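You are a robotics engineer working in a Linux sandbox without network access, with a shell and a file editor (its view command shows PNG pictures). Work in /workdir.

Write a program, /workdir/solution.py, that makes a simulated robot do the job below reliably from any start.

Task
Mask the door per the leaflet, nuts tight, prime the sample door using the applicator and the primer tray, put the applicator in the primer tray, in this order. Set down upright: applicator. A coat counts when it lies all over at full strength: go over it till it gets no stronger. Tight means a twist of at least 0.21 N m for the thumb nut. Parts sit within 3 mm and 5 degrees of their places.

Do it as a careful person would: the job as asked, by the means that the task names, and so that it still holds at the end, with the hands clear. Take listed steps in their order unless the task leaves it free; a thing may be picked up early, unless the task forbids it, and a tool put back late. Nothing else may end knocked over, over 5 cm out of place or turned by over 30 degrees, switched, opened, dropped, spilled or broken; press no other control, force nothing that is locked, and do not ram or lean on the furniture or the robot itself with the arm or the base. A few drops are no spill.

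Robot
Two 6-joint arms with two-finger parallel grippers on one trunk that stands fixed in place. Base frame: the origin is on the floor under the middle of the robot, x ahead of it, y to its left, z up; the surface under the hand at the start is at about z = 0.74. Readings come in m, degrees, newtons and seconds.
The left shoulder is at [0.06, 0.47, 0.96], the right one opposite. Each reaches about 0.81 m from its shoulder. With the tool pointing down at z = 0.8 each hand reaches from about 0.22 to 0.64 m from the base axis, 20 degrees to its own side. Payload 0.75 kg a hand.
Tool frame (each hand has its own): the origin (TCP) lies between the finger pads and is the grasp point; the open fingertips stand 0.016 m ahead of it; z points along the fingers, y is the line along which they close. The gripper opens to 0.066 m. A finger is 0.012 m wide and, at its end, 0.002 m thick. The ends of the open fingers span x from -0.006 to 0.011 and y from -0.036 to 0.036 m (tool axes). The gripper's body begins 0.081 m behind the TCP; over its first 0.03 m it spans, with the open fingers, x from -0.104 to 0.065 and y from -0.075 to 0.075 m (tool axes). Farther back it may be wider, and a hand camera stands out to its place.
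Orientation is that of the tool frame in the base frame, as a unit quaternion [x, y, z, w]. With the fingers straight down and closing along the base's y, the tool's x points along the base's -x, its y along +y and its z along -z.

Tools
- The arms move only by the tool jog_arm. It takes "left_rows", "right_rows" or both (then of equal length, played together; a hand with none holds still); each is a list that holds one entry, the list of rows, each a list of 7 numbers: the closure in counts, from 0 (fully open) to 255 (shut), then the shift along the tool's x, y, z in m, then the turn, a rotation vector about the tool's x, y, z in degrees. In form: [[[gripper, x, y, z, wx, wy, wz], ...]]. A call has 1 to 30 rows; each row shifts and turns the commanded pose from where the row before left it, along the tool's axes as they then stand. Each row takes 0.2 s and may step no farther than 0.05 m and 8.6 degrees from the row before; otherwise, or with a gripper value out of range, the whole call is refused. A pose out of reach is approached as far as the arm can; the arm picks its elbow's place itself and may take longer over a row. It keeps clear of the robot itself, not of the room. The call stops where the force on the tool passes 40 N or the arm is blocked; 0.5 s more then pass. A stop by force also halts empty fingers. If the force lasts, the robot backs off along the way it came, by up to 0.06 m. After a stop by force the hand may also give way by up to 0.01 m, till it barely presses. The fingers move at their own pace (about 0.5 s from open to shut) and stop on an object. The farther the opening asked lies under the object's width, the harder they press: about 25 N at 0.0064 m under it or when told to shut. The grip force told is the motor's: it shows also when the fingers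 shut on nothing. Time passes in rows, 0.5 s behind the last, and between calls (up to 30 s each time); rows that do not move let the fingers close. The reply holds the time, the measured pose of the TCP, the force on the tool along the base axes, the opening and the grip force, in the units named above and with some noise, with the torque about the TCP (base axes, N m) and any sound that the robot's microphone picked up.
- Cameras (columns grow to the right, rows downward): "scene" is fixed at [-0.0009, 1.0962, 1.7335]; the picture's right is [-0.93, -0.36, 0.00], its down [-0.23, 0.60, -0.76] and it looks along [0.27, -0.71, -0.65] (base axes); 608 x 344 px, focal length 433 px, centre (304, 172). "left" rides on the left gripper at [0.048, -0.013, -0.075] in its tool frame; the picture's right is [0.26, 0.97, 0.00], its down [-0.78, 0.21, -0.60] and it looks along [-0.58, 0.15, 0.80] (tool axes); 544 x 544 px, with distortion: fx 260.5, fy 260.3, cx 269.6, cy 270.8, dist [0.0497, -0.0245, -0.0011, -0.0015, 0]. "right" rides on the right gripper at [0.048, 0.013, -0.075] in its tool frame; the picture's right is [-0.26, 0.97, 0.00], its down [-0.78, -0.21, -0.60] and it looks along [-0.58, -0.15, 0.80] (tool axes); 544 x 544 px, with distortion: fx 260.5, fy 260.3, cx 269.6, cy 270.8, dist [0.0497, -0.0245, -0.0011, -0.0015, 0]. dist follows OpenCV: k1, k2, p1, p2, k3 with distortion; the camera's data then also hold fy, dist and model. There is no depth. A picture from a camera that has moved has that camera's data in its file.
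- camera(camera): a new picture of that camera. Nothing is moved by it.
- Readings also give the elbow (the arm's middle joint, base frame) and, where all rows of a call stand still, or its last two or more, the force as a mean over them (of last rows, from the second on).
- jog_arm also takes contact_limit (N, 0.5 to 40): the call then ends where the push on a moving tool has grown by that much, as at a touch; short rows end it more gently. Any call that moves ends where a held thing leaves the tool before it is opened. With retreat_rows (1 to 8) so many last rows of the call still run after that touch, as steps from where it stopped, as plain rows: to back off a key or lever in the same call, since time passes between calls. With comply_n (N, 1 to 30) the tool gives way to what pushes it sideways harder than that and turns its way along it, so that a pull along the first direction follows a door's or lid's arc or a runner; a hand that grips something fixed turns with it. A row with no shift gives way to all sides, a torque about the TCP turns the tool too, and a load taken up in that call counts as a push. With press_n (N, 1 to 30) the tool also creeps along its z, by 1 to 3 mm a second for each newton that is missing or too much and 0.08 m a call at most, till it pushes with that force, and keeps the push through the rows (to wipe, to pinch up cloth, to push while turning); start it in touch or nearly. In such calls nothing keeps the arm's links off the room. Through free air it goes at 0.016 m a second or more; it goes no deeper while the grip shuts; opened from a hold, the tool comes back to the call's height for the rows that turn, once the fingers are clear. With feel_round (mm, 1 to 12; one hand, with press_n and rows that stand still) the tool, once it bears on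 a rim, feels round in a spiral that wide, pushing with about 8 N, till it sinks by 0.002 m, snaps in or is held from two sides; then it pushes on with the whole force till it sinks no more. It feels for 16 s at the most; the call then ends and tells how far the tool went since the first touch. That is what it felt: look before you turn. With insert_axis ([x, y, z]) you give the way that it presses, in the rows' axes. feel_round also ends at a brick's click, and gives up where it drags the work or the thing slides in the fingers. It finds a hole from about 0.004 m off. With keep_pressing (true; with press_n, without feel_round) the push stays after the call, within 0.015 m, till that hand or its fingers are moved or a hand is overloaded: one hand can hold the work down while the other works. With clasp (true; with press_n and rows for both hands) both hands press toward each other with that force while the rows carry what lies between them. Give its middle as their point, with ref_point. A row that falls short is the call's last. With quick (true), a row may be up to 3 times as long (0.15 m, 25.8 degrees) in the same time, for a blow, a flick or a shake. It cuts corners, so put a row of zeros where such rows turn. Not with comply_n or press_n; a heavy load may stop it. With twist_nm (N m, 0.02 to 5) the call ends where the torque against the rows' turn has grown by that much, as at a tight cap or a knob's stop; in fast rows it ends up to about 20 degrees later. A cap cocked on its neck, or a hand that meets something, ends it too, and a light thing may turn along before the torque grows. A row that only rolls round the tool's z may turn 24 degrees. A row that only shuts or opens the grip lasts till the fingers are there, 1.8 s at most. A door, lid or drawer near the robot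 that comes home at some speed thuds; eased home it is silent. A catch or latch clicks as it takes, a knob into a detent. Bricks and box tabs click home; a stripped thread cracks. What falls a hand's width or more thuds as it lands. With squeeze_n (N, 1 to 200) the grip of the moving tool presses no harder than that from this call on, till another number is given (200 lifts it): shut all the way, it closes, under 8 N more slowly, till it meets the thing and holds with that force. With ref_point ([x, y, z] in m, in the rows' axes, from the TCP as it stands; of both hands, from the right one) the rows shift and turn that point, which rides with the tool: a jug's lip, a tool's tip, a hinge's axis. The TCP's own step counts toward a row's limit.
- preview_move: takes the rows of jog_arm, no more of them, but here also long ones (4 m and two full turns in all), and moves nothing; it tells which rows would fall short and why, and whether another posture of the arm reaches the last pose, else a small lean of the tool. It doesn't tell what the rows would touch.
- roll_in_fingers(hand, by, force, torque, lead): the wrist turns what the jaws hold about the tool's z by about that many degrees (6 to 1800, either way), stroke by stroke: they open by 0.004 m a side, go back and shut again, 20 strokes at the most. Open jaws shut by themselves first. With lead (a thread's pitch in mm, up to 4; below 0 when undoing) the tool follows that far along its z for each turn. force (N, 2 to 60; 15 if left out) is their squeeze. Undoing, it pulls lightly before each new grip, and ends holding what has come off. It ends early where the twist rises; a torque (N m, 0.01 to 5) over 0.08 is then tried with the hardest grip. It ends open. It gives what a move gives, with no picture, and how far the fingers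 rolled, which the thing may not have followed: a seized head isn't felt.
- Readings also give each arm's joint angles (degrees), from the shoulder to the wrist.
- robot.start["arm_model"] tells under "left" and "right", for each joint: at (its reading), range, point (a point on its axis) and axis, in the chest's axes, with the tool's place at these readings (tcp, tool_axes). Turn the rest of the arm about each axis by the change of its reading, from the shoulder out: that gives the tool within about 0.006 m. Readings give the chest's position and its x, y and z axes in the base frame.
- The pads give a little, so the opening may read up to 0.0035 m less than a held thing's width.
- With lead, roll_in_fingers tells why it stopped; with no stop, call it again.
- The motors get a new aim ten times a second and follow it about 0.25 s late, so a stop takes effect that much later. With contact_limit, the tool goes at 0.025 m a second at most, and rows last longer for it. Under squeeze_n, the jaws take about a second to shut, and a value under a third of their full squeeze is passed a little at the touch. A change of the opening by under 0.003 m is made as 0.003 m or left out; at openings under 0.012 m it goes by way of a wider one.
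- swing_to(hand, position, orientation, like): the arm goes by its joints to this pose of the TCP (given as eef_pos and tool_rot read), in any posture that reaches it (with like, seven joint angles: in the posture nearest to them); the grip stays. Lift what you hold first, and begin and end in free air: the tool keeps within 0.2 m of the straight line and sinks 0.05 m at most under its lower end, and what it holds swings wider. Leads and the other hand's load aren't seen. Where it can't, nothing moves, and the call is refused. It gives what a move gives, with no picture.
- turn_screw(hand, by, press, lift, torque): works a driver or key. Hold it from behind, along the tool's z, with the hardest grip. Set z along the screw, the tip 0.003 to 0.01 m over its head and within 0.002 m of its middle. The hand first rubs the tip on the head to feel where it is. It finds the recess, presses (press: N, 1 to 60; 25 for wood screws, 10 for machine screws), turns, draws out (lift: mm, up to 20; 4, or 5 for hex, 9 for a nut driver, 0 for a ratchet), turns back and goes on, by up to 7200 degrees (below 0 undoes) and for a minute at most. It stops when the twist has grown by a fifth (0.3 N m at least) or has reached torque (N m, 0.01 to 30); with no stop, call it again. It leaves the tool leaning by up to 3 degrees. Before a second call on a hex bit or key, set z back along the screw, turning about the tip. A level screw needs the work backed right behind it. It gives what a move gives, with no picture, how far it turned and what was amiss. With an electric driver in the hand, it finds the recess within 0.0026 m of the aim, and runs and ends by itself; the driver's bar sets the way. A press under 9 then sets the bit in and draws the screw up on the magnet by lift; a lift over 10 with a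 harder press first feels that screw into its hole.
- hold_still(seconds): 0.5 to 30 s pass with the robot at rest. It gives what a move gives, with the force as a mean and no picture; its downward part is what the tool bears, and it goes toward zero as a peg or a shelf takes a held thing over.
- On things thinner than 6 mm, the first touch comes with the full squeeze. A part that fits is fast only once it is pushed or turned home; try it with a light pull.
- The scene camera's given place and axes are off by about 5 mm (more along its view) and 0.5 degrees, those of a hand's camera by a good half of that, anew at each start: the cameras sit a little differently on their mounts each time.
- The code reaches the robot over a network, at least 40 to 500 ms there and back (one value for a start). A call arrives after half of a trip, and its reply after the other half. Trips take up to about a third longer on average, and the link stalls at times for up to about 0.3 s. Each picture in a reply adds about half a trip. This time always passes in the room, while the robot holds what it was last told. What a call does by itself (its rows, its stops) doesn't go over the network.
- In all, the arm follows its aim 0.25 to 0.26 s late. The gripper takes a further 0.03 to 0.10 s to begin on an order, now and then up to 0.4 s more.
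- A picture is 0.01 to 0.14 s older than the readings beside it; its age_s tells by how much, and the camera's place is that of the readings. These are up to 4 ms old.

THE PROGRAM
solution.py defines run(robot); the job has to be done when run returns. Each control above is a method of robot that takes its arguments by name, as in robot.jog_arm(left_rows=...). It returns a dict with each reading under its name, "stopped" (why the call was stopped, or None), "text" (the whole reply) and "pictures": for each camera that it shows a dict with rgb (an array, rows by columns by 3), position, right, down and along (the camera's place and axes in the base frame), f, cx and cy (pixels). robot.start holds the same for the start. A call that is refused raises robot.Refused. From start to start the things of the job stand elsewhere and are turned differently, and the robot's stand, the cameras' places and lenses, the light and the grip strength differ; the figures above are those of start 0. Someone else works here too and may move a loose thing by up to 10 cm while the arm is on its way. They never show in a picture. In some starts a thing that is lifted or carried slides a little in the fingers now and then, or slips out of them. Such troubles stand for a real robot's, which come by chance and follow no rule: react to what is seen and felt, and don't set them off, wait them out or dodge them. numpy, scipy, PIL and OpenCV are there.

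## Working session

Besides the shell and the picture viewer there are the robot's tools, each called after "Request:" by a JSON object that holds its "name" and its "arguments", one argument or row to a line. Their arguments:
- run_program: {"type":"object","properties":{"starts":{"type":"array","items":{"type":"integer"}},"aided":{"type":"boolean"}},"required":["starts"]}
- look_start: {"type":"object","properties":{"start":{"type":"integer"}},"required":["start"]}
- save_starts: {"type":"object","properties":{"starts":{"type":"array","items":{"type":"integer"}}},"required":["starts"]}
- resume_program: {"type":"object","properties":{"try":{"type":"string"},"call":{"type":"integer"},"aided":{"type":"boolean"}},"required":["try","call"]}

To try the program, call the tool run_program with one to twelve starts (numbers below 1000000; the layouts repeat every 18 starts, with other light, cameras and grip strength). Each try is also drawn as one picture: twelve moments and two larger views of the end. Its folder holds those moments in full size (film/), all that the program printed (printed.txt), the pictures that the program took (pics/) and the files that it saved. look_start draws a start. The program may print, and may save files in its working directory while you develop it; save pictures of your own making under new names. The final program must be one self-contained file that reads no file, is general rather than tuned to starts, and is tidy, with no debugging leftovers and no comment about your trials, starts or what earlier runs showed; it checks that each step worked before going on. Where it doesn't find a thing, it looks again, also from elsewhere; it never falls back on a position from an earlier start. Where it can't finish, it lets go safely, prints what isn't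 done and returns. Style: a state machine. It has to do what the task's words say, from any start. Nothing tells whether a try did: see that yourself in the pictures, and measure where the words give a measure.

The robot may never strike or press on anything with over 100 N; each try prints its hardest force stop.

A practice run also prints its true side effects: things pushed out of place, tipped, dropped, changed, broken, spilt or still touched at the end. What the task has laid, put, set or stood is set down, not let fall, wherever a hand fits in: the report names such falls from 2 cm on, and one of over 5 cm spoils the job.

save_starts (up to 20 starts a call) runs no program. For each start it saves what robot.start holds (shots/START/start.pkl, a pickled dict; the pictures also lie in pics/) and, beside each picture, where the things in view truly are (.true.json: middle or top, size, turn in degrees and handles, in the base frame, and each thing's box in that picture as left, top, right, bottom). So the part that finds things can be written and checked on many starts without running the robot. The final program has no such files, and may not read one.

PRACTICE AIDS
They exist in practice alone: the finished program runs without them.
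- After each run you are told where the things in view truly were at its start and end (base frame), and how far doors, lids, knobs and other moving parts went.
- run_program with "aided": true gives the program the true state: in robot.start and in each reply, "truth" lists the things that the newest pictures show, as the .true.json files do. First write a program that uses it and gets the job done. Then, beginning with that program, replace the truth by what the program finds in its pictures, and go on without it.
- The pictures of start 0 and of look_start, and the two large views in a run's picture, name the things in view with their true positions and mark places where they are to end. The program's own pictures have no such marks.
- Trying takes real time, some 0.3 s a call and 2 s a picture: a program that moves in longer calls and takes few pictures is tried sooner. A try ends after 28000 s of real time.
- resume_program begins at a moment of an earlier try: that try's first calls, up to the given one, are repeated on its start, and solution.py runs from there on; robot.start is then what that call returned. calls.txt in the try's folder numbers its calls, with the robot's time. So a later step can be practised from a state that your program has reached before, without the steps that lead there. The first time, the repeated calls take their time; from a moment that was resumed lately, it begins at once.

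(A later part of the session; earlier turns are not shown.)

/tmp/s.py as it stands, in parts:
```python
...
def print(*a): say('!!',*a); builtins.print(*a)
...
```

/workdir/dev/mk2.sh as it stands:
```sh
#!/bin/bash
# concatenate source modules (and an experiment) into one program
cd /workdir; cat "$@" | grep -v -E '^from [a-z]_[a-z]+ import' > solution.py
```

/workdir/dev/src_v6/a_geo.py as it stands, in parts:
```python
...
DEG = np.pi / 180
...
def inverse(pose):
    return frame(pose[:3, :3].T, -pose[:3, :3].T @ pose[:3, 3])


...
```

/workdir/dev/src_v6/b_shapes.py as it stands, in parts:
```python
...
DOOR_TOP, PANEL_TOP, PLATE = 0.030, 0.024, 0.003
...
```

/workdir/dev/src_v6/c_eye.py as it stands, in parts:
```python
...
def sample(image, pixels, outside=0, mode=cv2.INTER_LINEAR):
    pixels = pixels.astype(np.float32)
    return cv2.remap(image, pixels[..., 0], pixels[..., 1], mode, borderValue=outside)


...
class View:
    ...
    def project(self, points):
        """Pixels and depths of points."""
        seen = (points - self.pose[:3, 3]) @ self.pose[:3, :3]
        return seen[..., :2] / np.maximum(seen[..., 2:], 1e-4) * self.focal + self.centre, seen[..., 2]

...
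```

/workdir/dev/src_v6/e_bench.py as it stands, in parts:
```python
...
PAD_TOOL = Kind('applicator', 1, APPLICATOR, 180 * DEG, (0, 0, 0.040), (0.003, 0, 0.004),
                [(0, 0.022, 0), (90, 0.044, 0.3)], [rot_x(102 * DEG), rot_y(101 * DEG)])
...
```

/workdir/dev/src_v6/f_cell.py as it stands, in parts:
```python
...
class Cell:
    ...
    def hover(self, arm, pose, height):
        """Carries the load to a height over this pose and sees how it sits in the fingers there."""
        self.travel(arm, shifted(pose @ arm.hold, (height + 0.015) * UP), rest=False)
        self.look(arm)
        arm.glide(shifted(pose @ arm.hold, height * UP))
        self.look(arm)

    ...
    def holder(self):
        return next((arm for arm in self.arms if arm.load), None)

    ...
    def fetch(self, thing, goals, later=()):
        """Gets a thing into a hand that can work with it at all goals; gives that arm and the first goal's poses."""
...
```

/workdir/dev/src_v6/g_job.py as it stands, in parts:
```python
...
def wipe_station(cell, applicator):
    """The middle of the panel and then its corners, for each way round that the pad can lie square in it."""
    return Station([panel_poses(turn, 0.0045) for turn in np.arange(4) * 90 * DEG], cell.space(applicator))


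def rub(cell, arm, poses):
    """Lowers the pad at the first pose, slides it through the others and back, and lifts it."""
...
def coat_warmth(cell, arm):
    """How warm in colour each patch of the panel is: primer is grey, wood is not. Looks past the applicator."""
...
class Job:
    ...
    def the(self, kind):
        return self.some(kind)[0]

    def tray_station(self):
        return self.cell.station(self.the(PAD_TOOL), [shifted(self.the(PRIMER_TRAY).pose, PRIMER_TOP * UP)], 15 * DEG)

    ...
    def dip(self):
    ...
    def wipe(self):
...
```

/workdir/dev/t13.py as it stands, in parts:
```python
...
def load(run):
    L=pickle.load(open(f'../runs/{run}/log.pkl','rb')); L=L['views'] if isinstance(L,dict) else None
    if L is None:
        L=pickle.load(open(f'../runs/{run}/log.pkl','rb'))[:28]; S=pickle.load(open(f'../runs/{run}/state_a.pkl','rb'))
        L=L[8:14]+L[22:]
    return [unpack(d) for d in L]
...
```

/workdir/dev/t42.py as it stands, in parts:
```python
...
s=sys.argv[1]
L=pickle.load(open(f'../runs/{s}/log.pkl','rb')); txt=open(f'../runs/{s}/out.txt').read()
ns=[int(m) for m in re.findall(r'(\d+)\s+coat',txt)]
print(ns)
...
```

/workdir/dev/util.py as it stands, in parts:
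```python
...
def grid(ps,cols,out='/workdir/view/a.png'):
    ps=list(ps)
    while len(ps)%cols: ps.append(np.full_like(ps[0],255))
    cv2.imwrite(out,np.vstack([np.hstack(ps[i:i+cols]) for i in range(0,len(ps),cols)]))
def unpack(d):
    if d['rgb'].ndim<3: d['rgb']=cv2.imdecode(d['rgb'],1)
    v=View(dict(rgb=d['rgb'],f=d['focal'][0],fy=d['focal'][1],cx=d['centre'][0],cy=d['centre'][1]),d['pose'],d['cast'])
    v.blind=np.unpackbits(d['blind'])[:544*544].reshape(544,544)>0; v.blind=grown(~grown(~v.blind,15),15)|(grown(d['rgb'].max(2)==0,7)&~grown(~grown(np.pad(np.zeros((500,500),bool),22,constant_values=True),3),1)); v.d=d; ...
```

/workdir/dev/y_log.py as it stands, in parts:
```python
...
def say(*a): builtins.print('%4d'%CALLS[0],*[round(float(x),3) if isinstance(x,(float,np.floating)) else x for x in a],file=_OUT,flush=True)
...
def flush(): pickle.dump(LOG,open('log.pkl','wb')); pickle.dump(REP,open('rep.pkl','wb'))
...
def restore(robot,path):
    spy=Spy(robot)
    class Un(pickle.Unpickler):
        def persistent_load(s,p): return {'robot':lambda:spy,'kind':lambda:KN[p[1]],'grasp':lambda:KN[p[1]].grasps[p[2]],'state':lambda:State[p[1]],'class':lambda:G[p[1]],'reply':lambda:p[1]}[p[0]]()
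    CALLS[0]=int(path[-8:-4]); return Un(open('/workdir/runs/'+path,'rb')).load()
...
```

View /workdir/view/a.png

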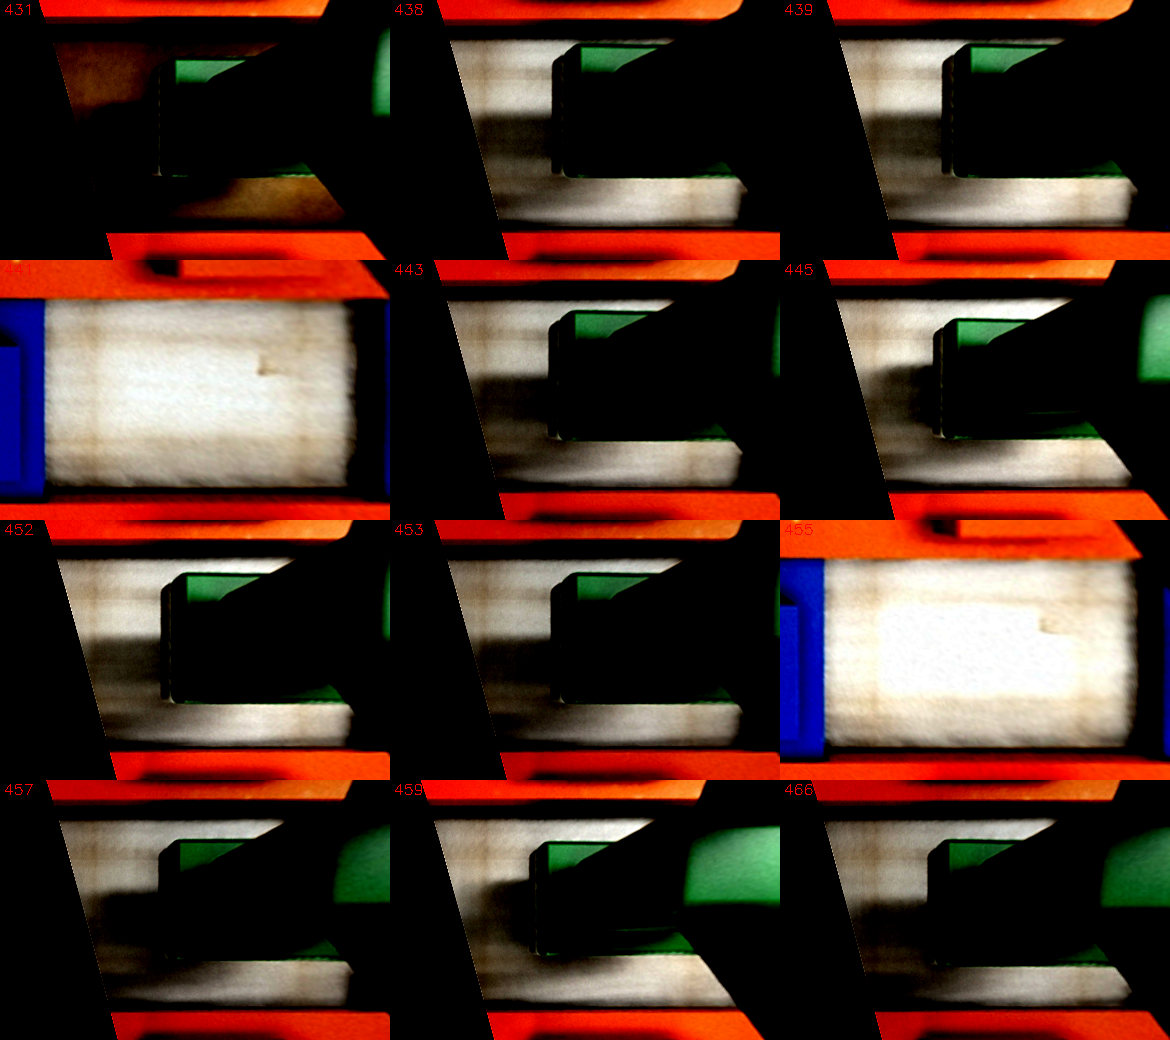

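```bash
cd /workdir/dev && cat > t43.py <<'EOF'
from util import *
from g_job import *
import re
ims=[]
for s in sys.argv[1:]:
  L=pickle.load(open(f'../runs/{s}/log.pkl','rb')); txt=open(f'../runs/{s}/out.txt').read()
  ns=[int(m) for m in re.findall(r'(\d+)\s+coat',txt)]
  for d in L:
    if d['n'] in ns:
        v=unpack(d); P=d['tool']@inverse(d['hold']); 
        g=np.stack(np.meshgrid(np.linspace(0.05,-0.05,200),np.linspace(0.08,-0.08,320),[PANEL_TOP],indexing='ij'),-1)[:,:,0]
        im=cv2.GaussianBlur(sample(v.rgb,v.project(g)[0],0,cv2.INTER_CUBIC)*v.balance,(0,0),1.5)
        w=np.log((im[...,0]+1)/(im[...,2]+1))
        im=cv2.applyColorMap(np.clip((w+0.05)/0.25*255,0,255).astype(np.uint8),cv2.COLORMAP_VIRIDIS)
        cv2.putText(im,'%s %d yaw %d'%(s[9:],d['n'],np.arctan2(P[1,0],P[0,0])/DEG),(3,14),0,.5,(0,0,255)); ims.append(im)
grid(ims,5)
EOF
python t43.py $(cd ../runs; ls -d 032_*); cat x_coat.py | head -60
```

```text
from x_log import *
def cells(v):
    out=[]
    for x in (.034,.011,-.011,-.034):
        row=[]
        for y in (.06,.03,0,-.03,-.06):
            g=np.stack(np.meshgrid(x+np.linspace(-.005,.005,9),y+np.linspace(-.005,.005,9),[PANEL_TOP],indexing='ij'),-1)[:,:,0]
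            px,_=v.project(g); rgb=sample(v.rgb.astype(np.float32),px).reshape(-1,3).mean(0); bl=sample(v.blind.astype(np.float32),px,1).mean()
            row.append('   --     ' if bl>0 else '%3d %6.3f'%(rgb[1],np.log(rgb[0]/rgb[2])))
        out.append(' | '.join(row))
    return '\n'.join(out)
```

View /workdir/view/a.png

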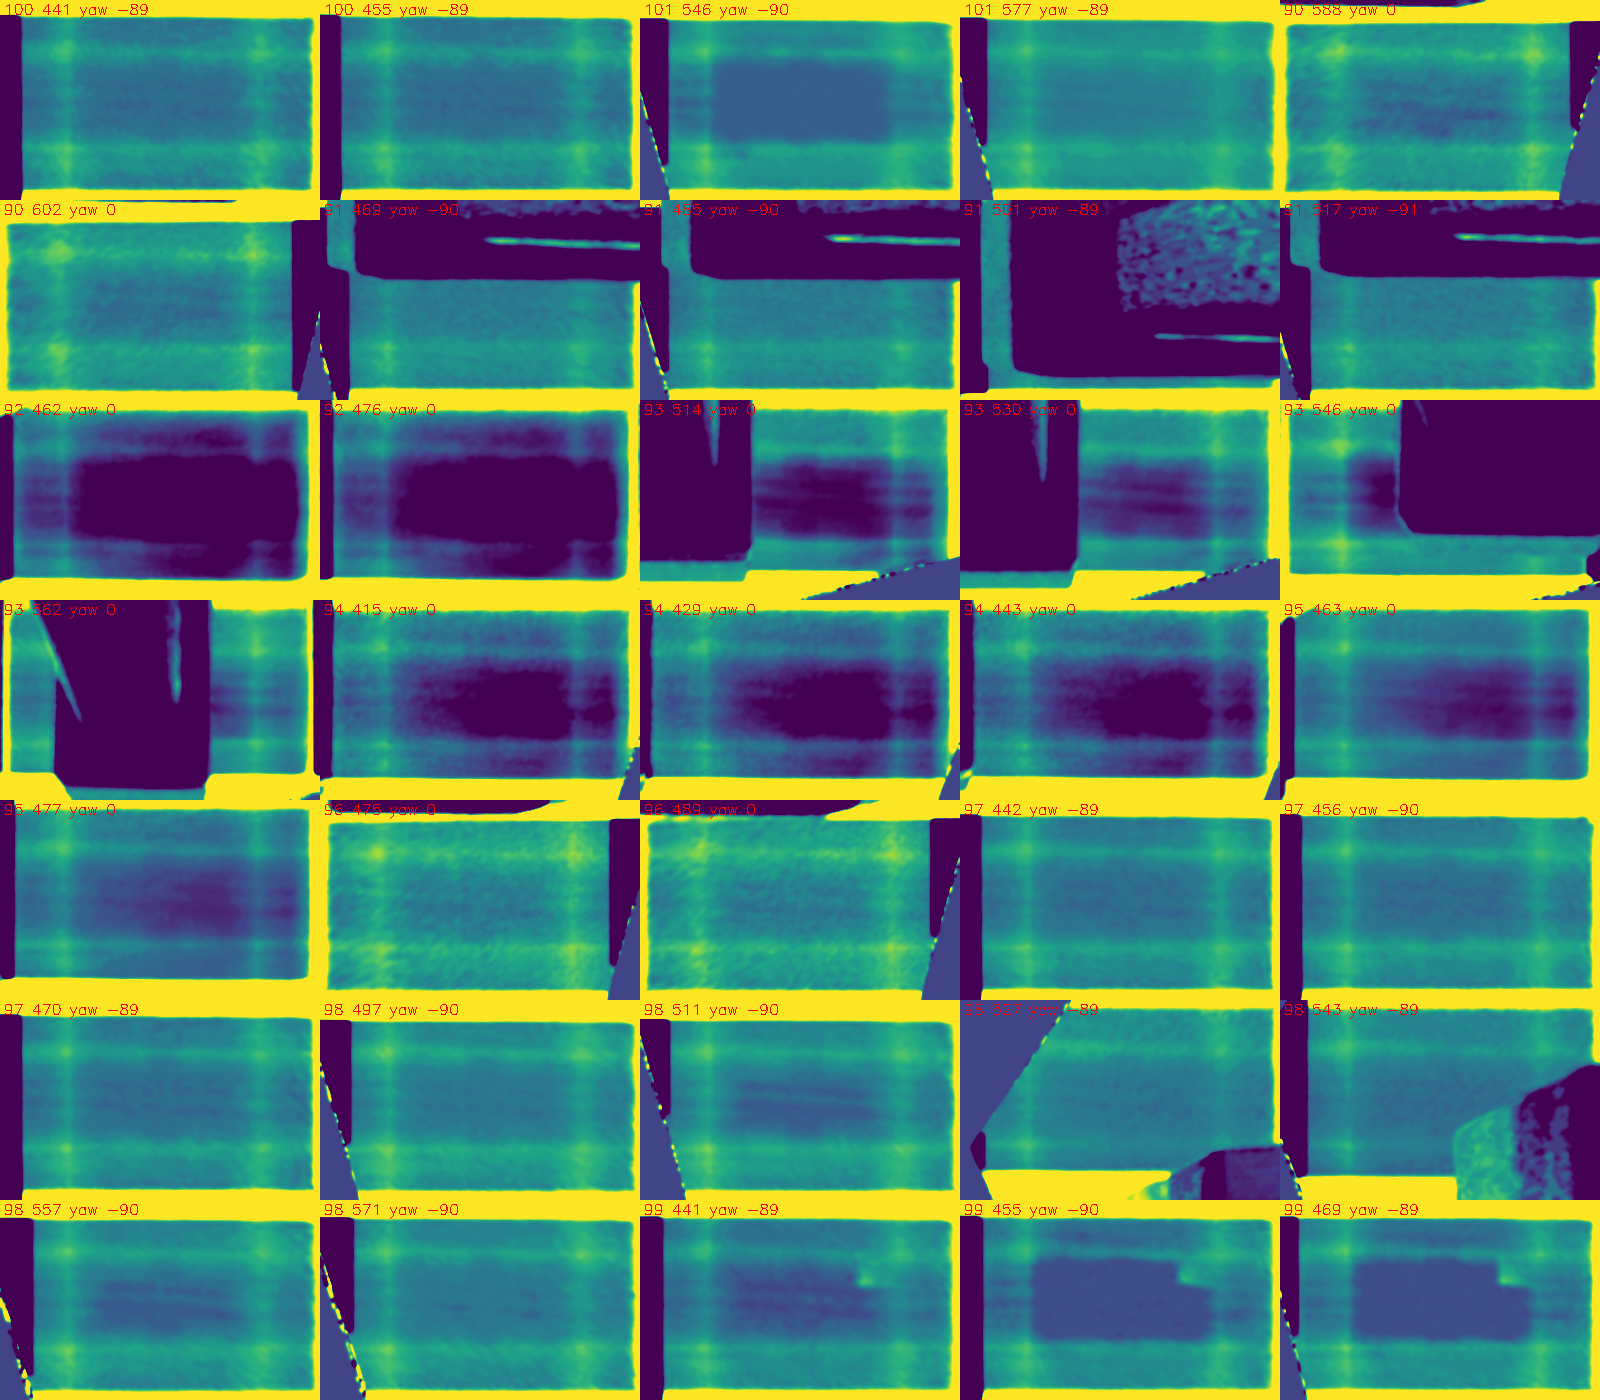

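```bash
cd /workdir/dev && cat > t44.py <<'EOF'
from util import *
from g_job import *
import re
ims=[]
s=sys.argv[1]
L=pickle.load(open(f'../runs/{s}/log.pkl','rb'))
print([d['n'] for d in L])
for d in [L[i] for i in (5,7,9,19,21,23)]+[d for d in L if d['n'] in (413,415,419,422,427,429,469,471,473,477,480,482)]:
        v=unpack(d)
        g=np.stack(np.meshgrid(np.linspace(0.06,-0.06,260),np.linspace(0.09,-0.09,390),[PANEL_TOP],indexing='ij'),-1)[:,:,0]
        im=sample(v.rgb,v.project(g)[0],0,cv2.INTER_CUBIC)[:,:,::-1].copy()
        cv2.putText(im,str(d['n']),(3,14),0,.5,(0,0,255)); ims.append(im)
grid(ims,4)
EOF
python t44.py 032_start99
```

```text
[4, 6, 8, 10, 12, 14, 16, 18, 21, 23, 25, 27, 29, 31, 33, 35, 38, 40, 42, 44, 46, 48, 50, 52, 54, 56, 58, 60, 62, 64, 66, 68, 71, 73, 76, 78, 80, 85, 87, 91, 94, 96, 100, 102, 104, 106, 108, 112, 115, 117, 120, 123, 125, 130, 132, 136, 138, 140, 144, 147, 149, 151, 153, 156, 158, 162, 166, 168, 171, 174, 176, 182, 184, 188, 191, 193, 197, 200, 202, 206, 208, 212, 218, 223, 227, 230, 233, 236, 239, 243, 246, 249, 252, 255, 258, 261, 264, 267, 270, 273, 276, 279, 282, 285, 288, 291, 294, 297, 300, 303, 312, 316, 320, 324, 328, 332, 338, 342, 346, 351, 354, 357, 360, 364, 368, 371, 374, 377, 380, 383, 386, 393, 395, 399, 402, 404, 405, 407, 411, 413, 415, 419, 422, 424, 427, 429, 431, 438, 439, 441, 443, 445, 452, 453, 455, 457, 459, 466, 467, 469, 471, 473, 477, 480, 482, 487, 489, 491, 492, 494, 498]
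```

View /workdir/view/a.png

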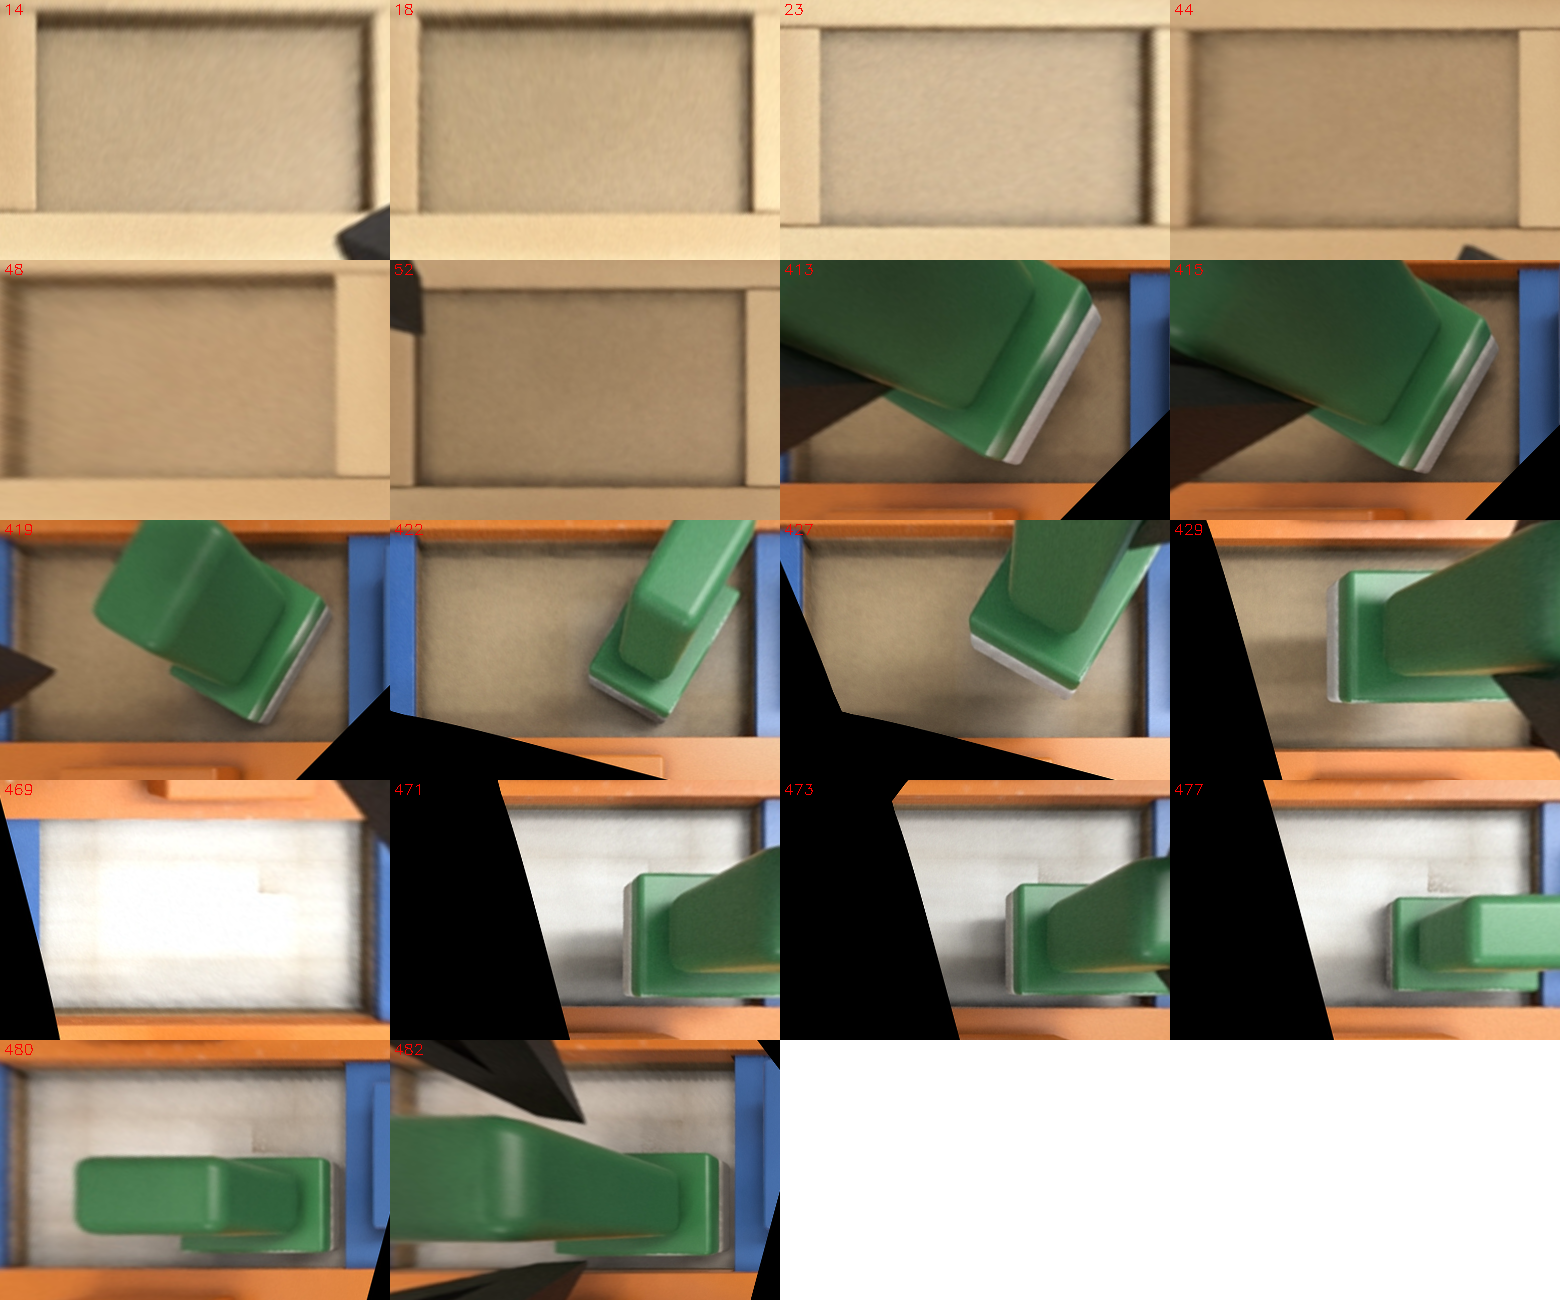

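```bash
cd /workdir && ls runs/032_start99/ | head -40 && cat > dev/e50.py <<'EOF'
from y_log import *
def shot(job,label):
    cell=job.cell; arm=cell.holder(); coat_warmth(cell,arm); say('SHOT',label); flush()
def run(robot):
    job=restore(robot,'032_start99/state_0469.pkl'); cell=job.cell; app=job.the(PAD_TOOL)
    def raster():
        arm,(middle,*c)=cell.fetch(app,[wipe_station(cell,app)],[job.tray_station()])
        cell.hover(arm,middle,0.02)
        path=[]
        for k,t in enumerate(np.linspace(0,1,5)):
            a,b=c[0]*(1-t)+c[1]*t,c[3]*(1-t)+c[2]*t
            path+=[a,b][::1 if k%2==0 else -1]
        rub(cell,arm,[middle,*path,*path[::-1][1:]])
    shot(job,'before')
    raster(); shot(job,'raster no dip')
    raster(); shot(job,'raster no dip 2')
    job.dip(); raster(); shot(job,'raster after dip')
    job.wipe(); shot(job,'loops after dip')
    job.dip(); job.wipe(); shot(job,'loops after dip 3')
    flush()
EOF
dev/mk2.sh src/[a-g]_*.py dev/y_log.py dev/e50.py
```

```text
calls.txt
film
film.png
log.pkl
out.txt
pics
printed.txt
rep.pkl
solution.py
state_0068.pkl
state_0091.pkl
state_0112.pkl
state_0136.pkl
state_0162.pkl
state_0188.pkl
state_0212.pkl
state_0306.pkl
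state_0389.pkl
state_0411.pkl
state_0441.pkl
state_0455.pkl
state_0469.pkl
state_0498.pkl
```

Request:
{"name": "resume_program", "arguments": {
  "try": "032_start99",
  "call": 469
}}

```text
start 99: the program ran to its end; ended at 1637 s after 176 calls; force stops 1, the hardest at 40 N; side effects: mask pad is still touched; picture: runs/033_start99/film.png
truly, at the start (base frame, m): end shield middle [0.472, 0.288, 0.75], turned -107.0 degrees; side shield middle [0.558, 0.403, 0.751], turned 0.0 degrees; end shield middle [0.294, -0.251, 0.75], turned -179.0 degrees; side shield middle [0.456, 0.522, 0.751], turned 1.0 degrees; thumb nut middle [0.373, -0.22, 0.754], turned 160.0 degrees; thumb nut middle [0.429, -0.242, 0.754], turned -79.0 degrees; applicator middle [0.394, -0.119, 0.769], turned 72.0 degrees; sample door middle [0.445, 0.08, 0.761], turned -90.0 degrees; primer tray middle [0.536, -0.306, 0.749], turned 73.0 degrees; mask tray top [0.536, -0.306, 0.744], turned 73.0 degrees
truly, at the end (base frame, m): end shield middle [0.446, 0.179, 0.781], turned -90.0 degrees; side shield middle [0.528, 0.08, 0.781], turned -90.0 degrees; end shield middle [0.446, -0.02, 0.781], turned -90.0 degrees; side shield middle [0.362, 0.079, 0.781], turned 90.0 degrees; thumb nut middle [0.337, 0.08, 0.79], turned 51.0 degrees; applicator middle [0.544, 0.186, 0.953], turned 90.0 degrees; sample door middle [0.445, 0.08, 0.761], turned -90.0 degrees; primer tray middle [0.536, -0.306, 0.749], turned 73.0 degrees; mask tray top [0.536, -0.306, 0.744], turned 73.0 degrees; leaflet middle [0.751, 0.02, 0.873], turned -85.0 degrees
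```

```bash
cd /workdir/dev && grep -A5 "coat\|SHOT\|STOP" ../runs/033_start99/out.txt | grep -v hold | head -90; cat > t45.py <<'EOF'
from util import *
from g_job import *
import re
ims=[]
for s in sys.argv[1:]:
  L=pickle.load(open(f'../runs/{s}/log.pkl','rb')); txt=open(f'../runs/{s}/out.txt').read()
  ns={int(m):l for m,l in re.findall(r'(\d+)\s+SHOT (.*)',txt)}
  for d in L:
    if d['n'] in ns:
        v=unpack(d)
        g=np.stack(np.meshgrid(np.linspace(0.05,-0.05,300),np.linspace(0.08,-0.08,480),[PANEL_TOP],indexing='ij'),-1)[:,:,0]
        im=sample(v.rgb,v.project(g)[0],0,cv2.INTER_CUBIC)[:,:,::-1].astype(float)
        im=np.clip((im-150)*255/105,0,255).astype(np.uint8)
        cv2.putText(im,ns[d['n']],(3,14),0,.5,(255,0,0)); ims.append(im)
grid(ims,3)
EOF
python t45.py 033_start99
```

```text
 472   coat
 [[0.08 0.06 0.06 0.07 0.09]
 [0.02 0.   0.   0.   0.04]
 [0.03 0.   0.   0.   0.05]
 [0.07 0.03 0.02 0.04 0.06]]
 472 SHOT before
 487   coat
 [[0.09 0.06 0.06 0.08 0.09]
 [0.   0.   0.   0.   0.  ]
 [0.   0.   0.   0.   0.03]
 [0.07 0.   0.   0.01 0.07]]
 487 SHOT raster no dip
 502   coat
 [[0.09 0.04 0.05 0.06 0.09]
 [0.   0.   0.   0.   0.  ]
 [0.   0.   0.   0.   0.01]
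 [0.05 0.   0.   0.   0.07]]
 502 SHOT raster no dip 2
 506 set_down [-18. -38.  24.] -90
 507   release at [-17.63 -39.18  24.43]
 510   check applicator [ 0.46 -0.03  1.16 -0.13  0.26  0.52] 53 0.91 0.84
--
 566   coat
 [[0.08 0.07 0.07 0.08 0.08]
 [0.01 0.   0.   0.   0.01]
 [0.03 0.   0.   0.   0.02]
 [0.08 0.03 0.01 0.02 0.06]]
 566 SHOT raster after dip
 580   coat
 [[0.05 0.   0.01 0.02 0.09]
 [0.   0.   0.   0.   0.  ]
 [0.   0.   0.   0.   0.  ]
 [0.03 0.   0.   0.   0.01]]
 583   coat
 [[0.08 0.07 0.06 0.07 0.08]
 [0.05 0.   0.   0.   0.04]
 [0.05 0.   0.   0.   0.05]
 [0.07 0.04 0.04 0.05 0.07]]
 583 SHOT loops after dip
 587 set_down [-18. -38.  24.] -90
 588   release at [-17.88 -39.54  24.83]
 591   check applicator [ 0.24 -0.44  0.68 -0.07  0.36  0.28] 42 0.79 0.69
--
 642   coat
 [[0.   0.   0.   0.   0.02]
 [0.   0.   0.   0.   0.  ]
 [0.   0.   0.   0.   0.  ]
 [0.   0.   0.   0.   0.  ]]
 645   coat
 [[0.09 0.07 0.06 0.07 0.09]
 [0.04 0.   0.   0.   0.05]
 [0.05 0.   0.   0.   0.05]
 [0.07 0.04 0.03 0.05 0.06]]
 645 SHOT loops after dip 3
```

View /workdir/view/a.png

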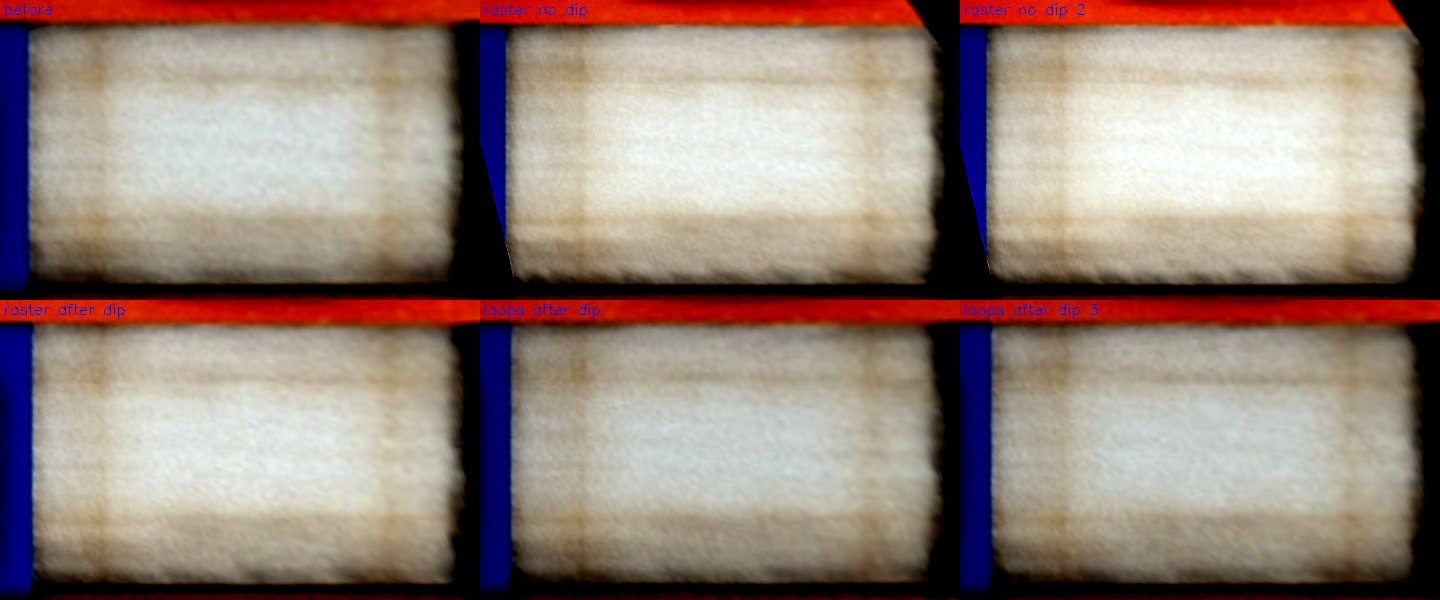

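```bash
cd /workdir/dev && cat > t46.py <<'EOF'
from util import *
from g_job import *
ims=[]
for s,ns in (('032_start99',(441,455,469)),('033_start99',(470,472,474))):
  L=pickle.load(open(f'../runs/{s}/log.pkl','rb'))
  for d in L:
    if d['n'] in ns:
        v=unpack(d); print(s,d['n'],d['pose'][:3,3]*1000,d['width'])
        c=v.project(np.array([0,0,PANEL_TOP]))[0].astype(int)
        im=v.rgb[:,:,::-1].copy(); im=np.clip((im-100.)*255/155,0,255).astype(np.uint8)
        cv2.putText(im,s+' %d'%d['n'],(3,14),0,.5,(255,0,0)); ims.append(im)
grid(ims,3)
EOF
python t46.py; head -5 ../runs/033_start99/calls.txt | cut -c1-200; sed -n 466,474p ../runs/033_start99/calls.txt | cut -c1-160;  sed -n 466,474p ../runs/032_start99/calls.txt | cut -c1-160; ls ../runs/033_start99/pics | head
```

```text
032_start99 441 [ 83.932 176.664 244.889] 0.0229
032_start99 455 [ 83.289 172.932 249.59 ] 0.0229
032_start99 469 [ 83.086 120.576 216.759] 0.0229
033_start99 470 [ 82.986 120.577 216.857] 0.0229
033_start99 472 [ 82.287 173.245 306.214] 0.0229
033_start99 474 [-15.332  65.484 175.36 ] 0.0229
1 4.3 s jog_arm
2 7.3 s jog_arm
3 11.3 s jog_arm
4 11.4 s camera
5 14.7 s jog_arm
466 1189.6 s camera
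467 1190.0 s camera
468 1194.2 s jog_arm
469 1194.3 s camera
470 1194.5 s camera
471 1197.8 s jog_arm
472 1197.9 s camera
473 1200.4 s jog_arm
474 1200.5 s camera
466 1189.6 s camera
467 1190.0 s camera
468 1194.2 s jog_arm
469 1194.3 s camera
470 1199.2 s jog_arm
471 1199.2 s camera
472 1201.8 s jog_arm
473 1201.9 s camera
474 1205.0 s jog_arm
525_left.json
525_left.png
526_left.json
526_left.png
528_left.json
528_left.png
530_left.json
530_left.png
532_left.json
532_left.png
```

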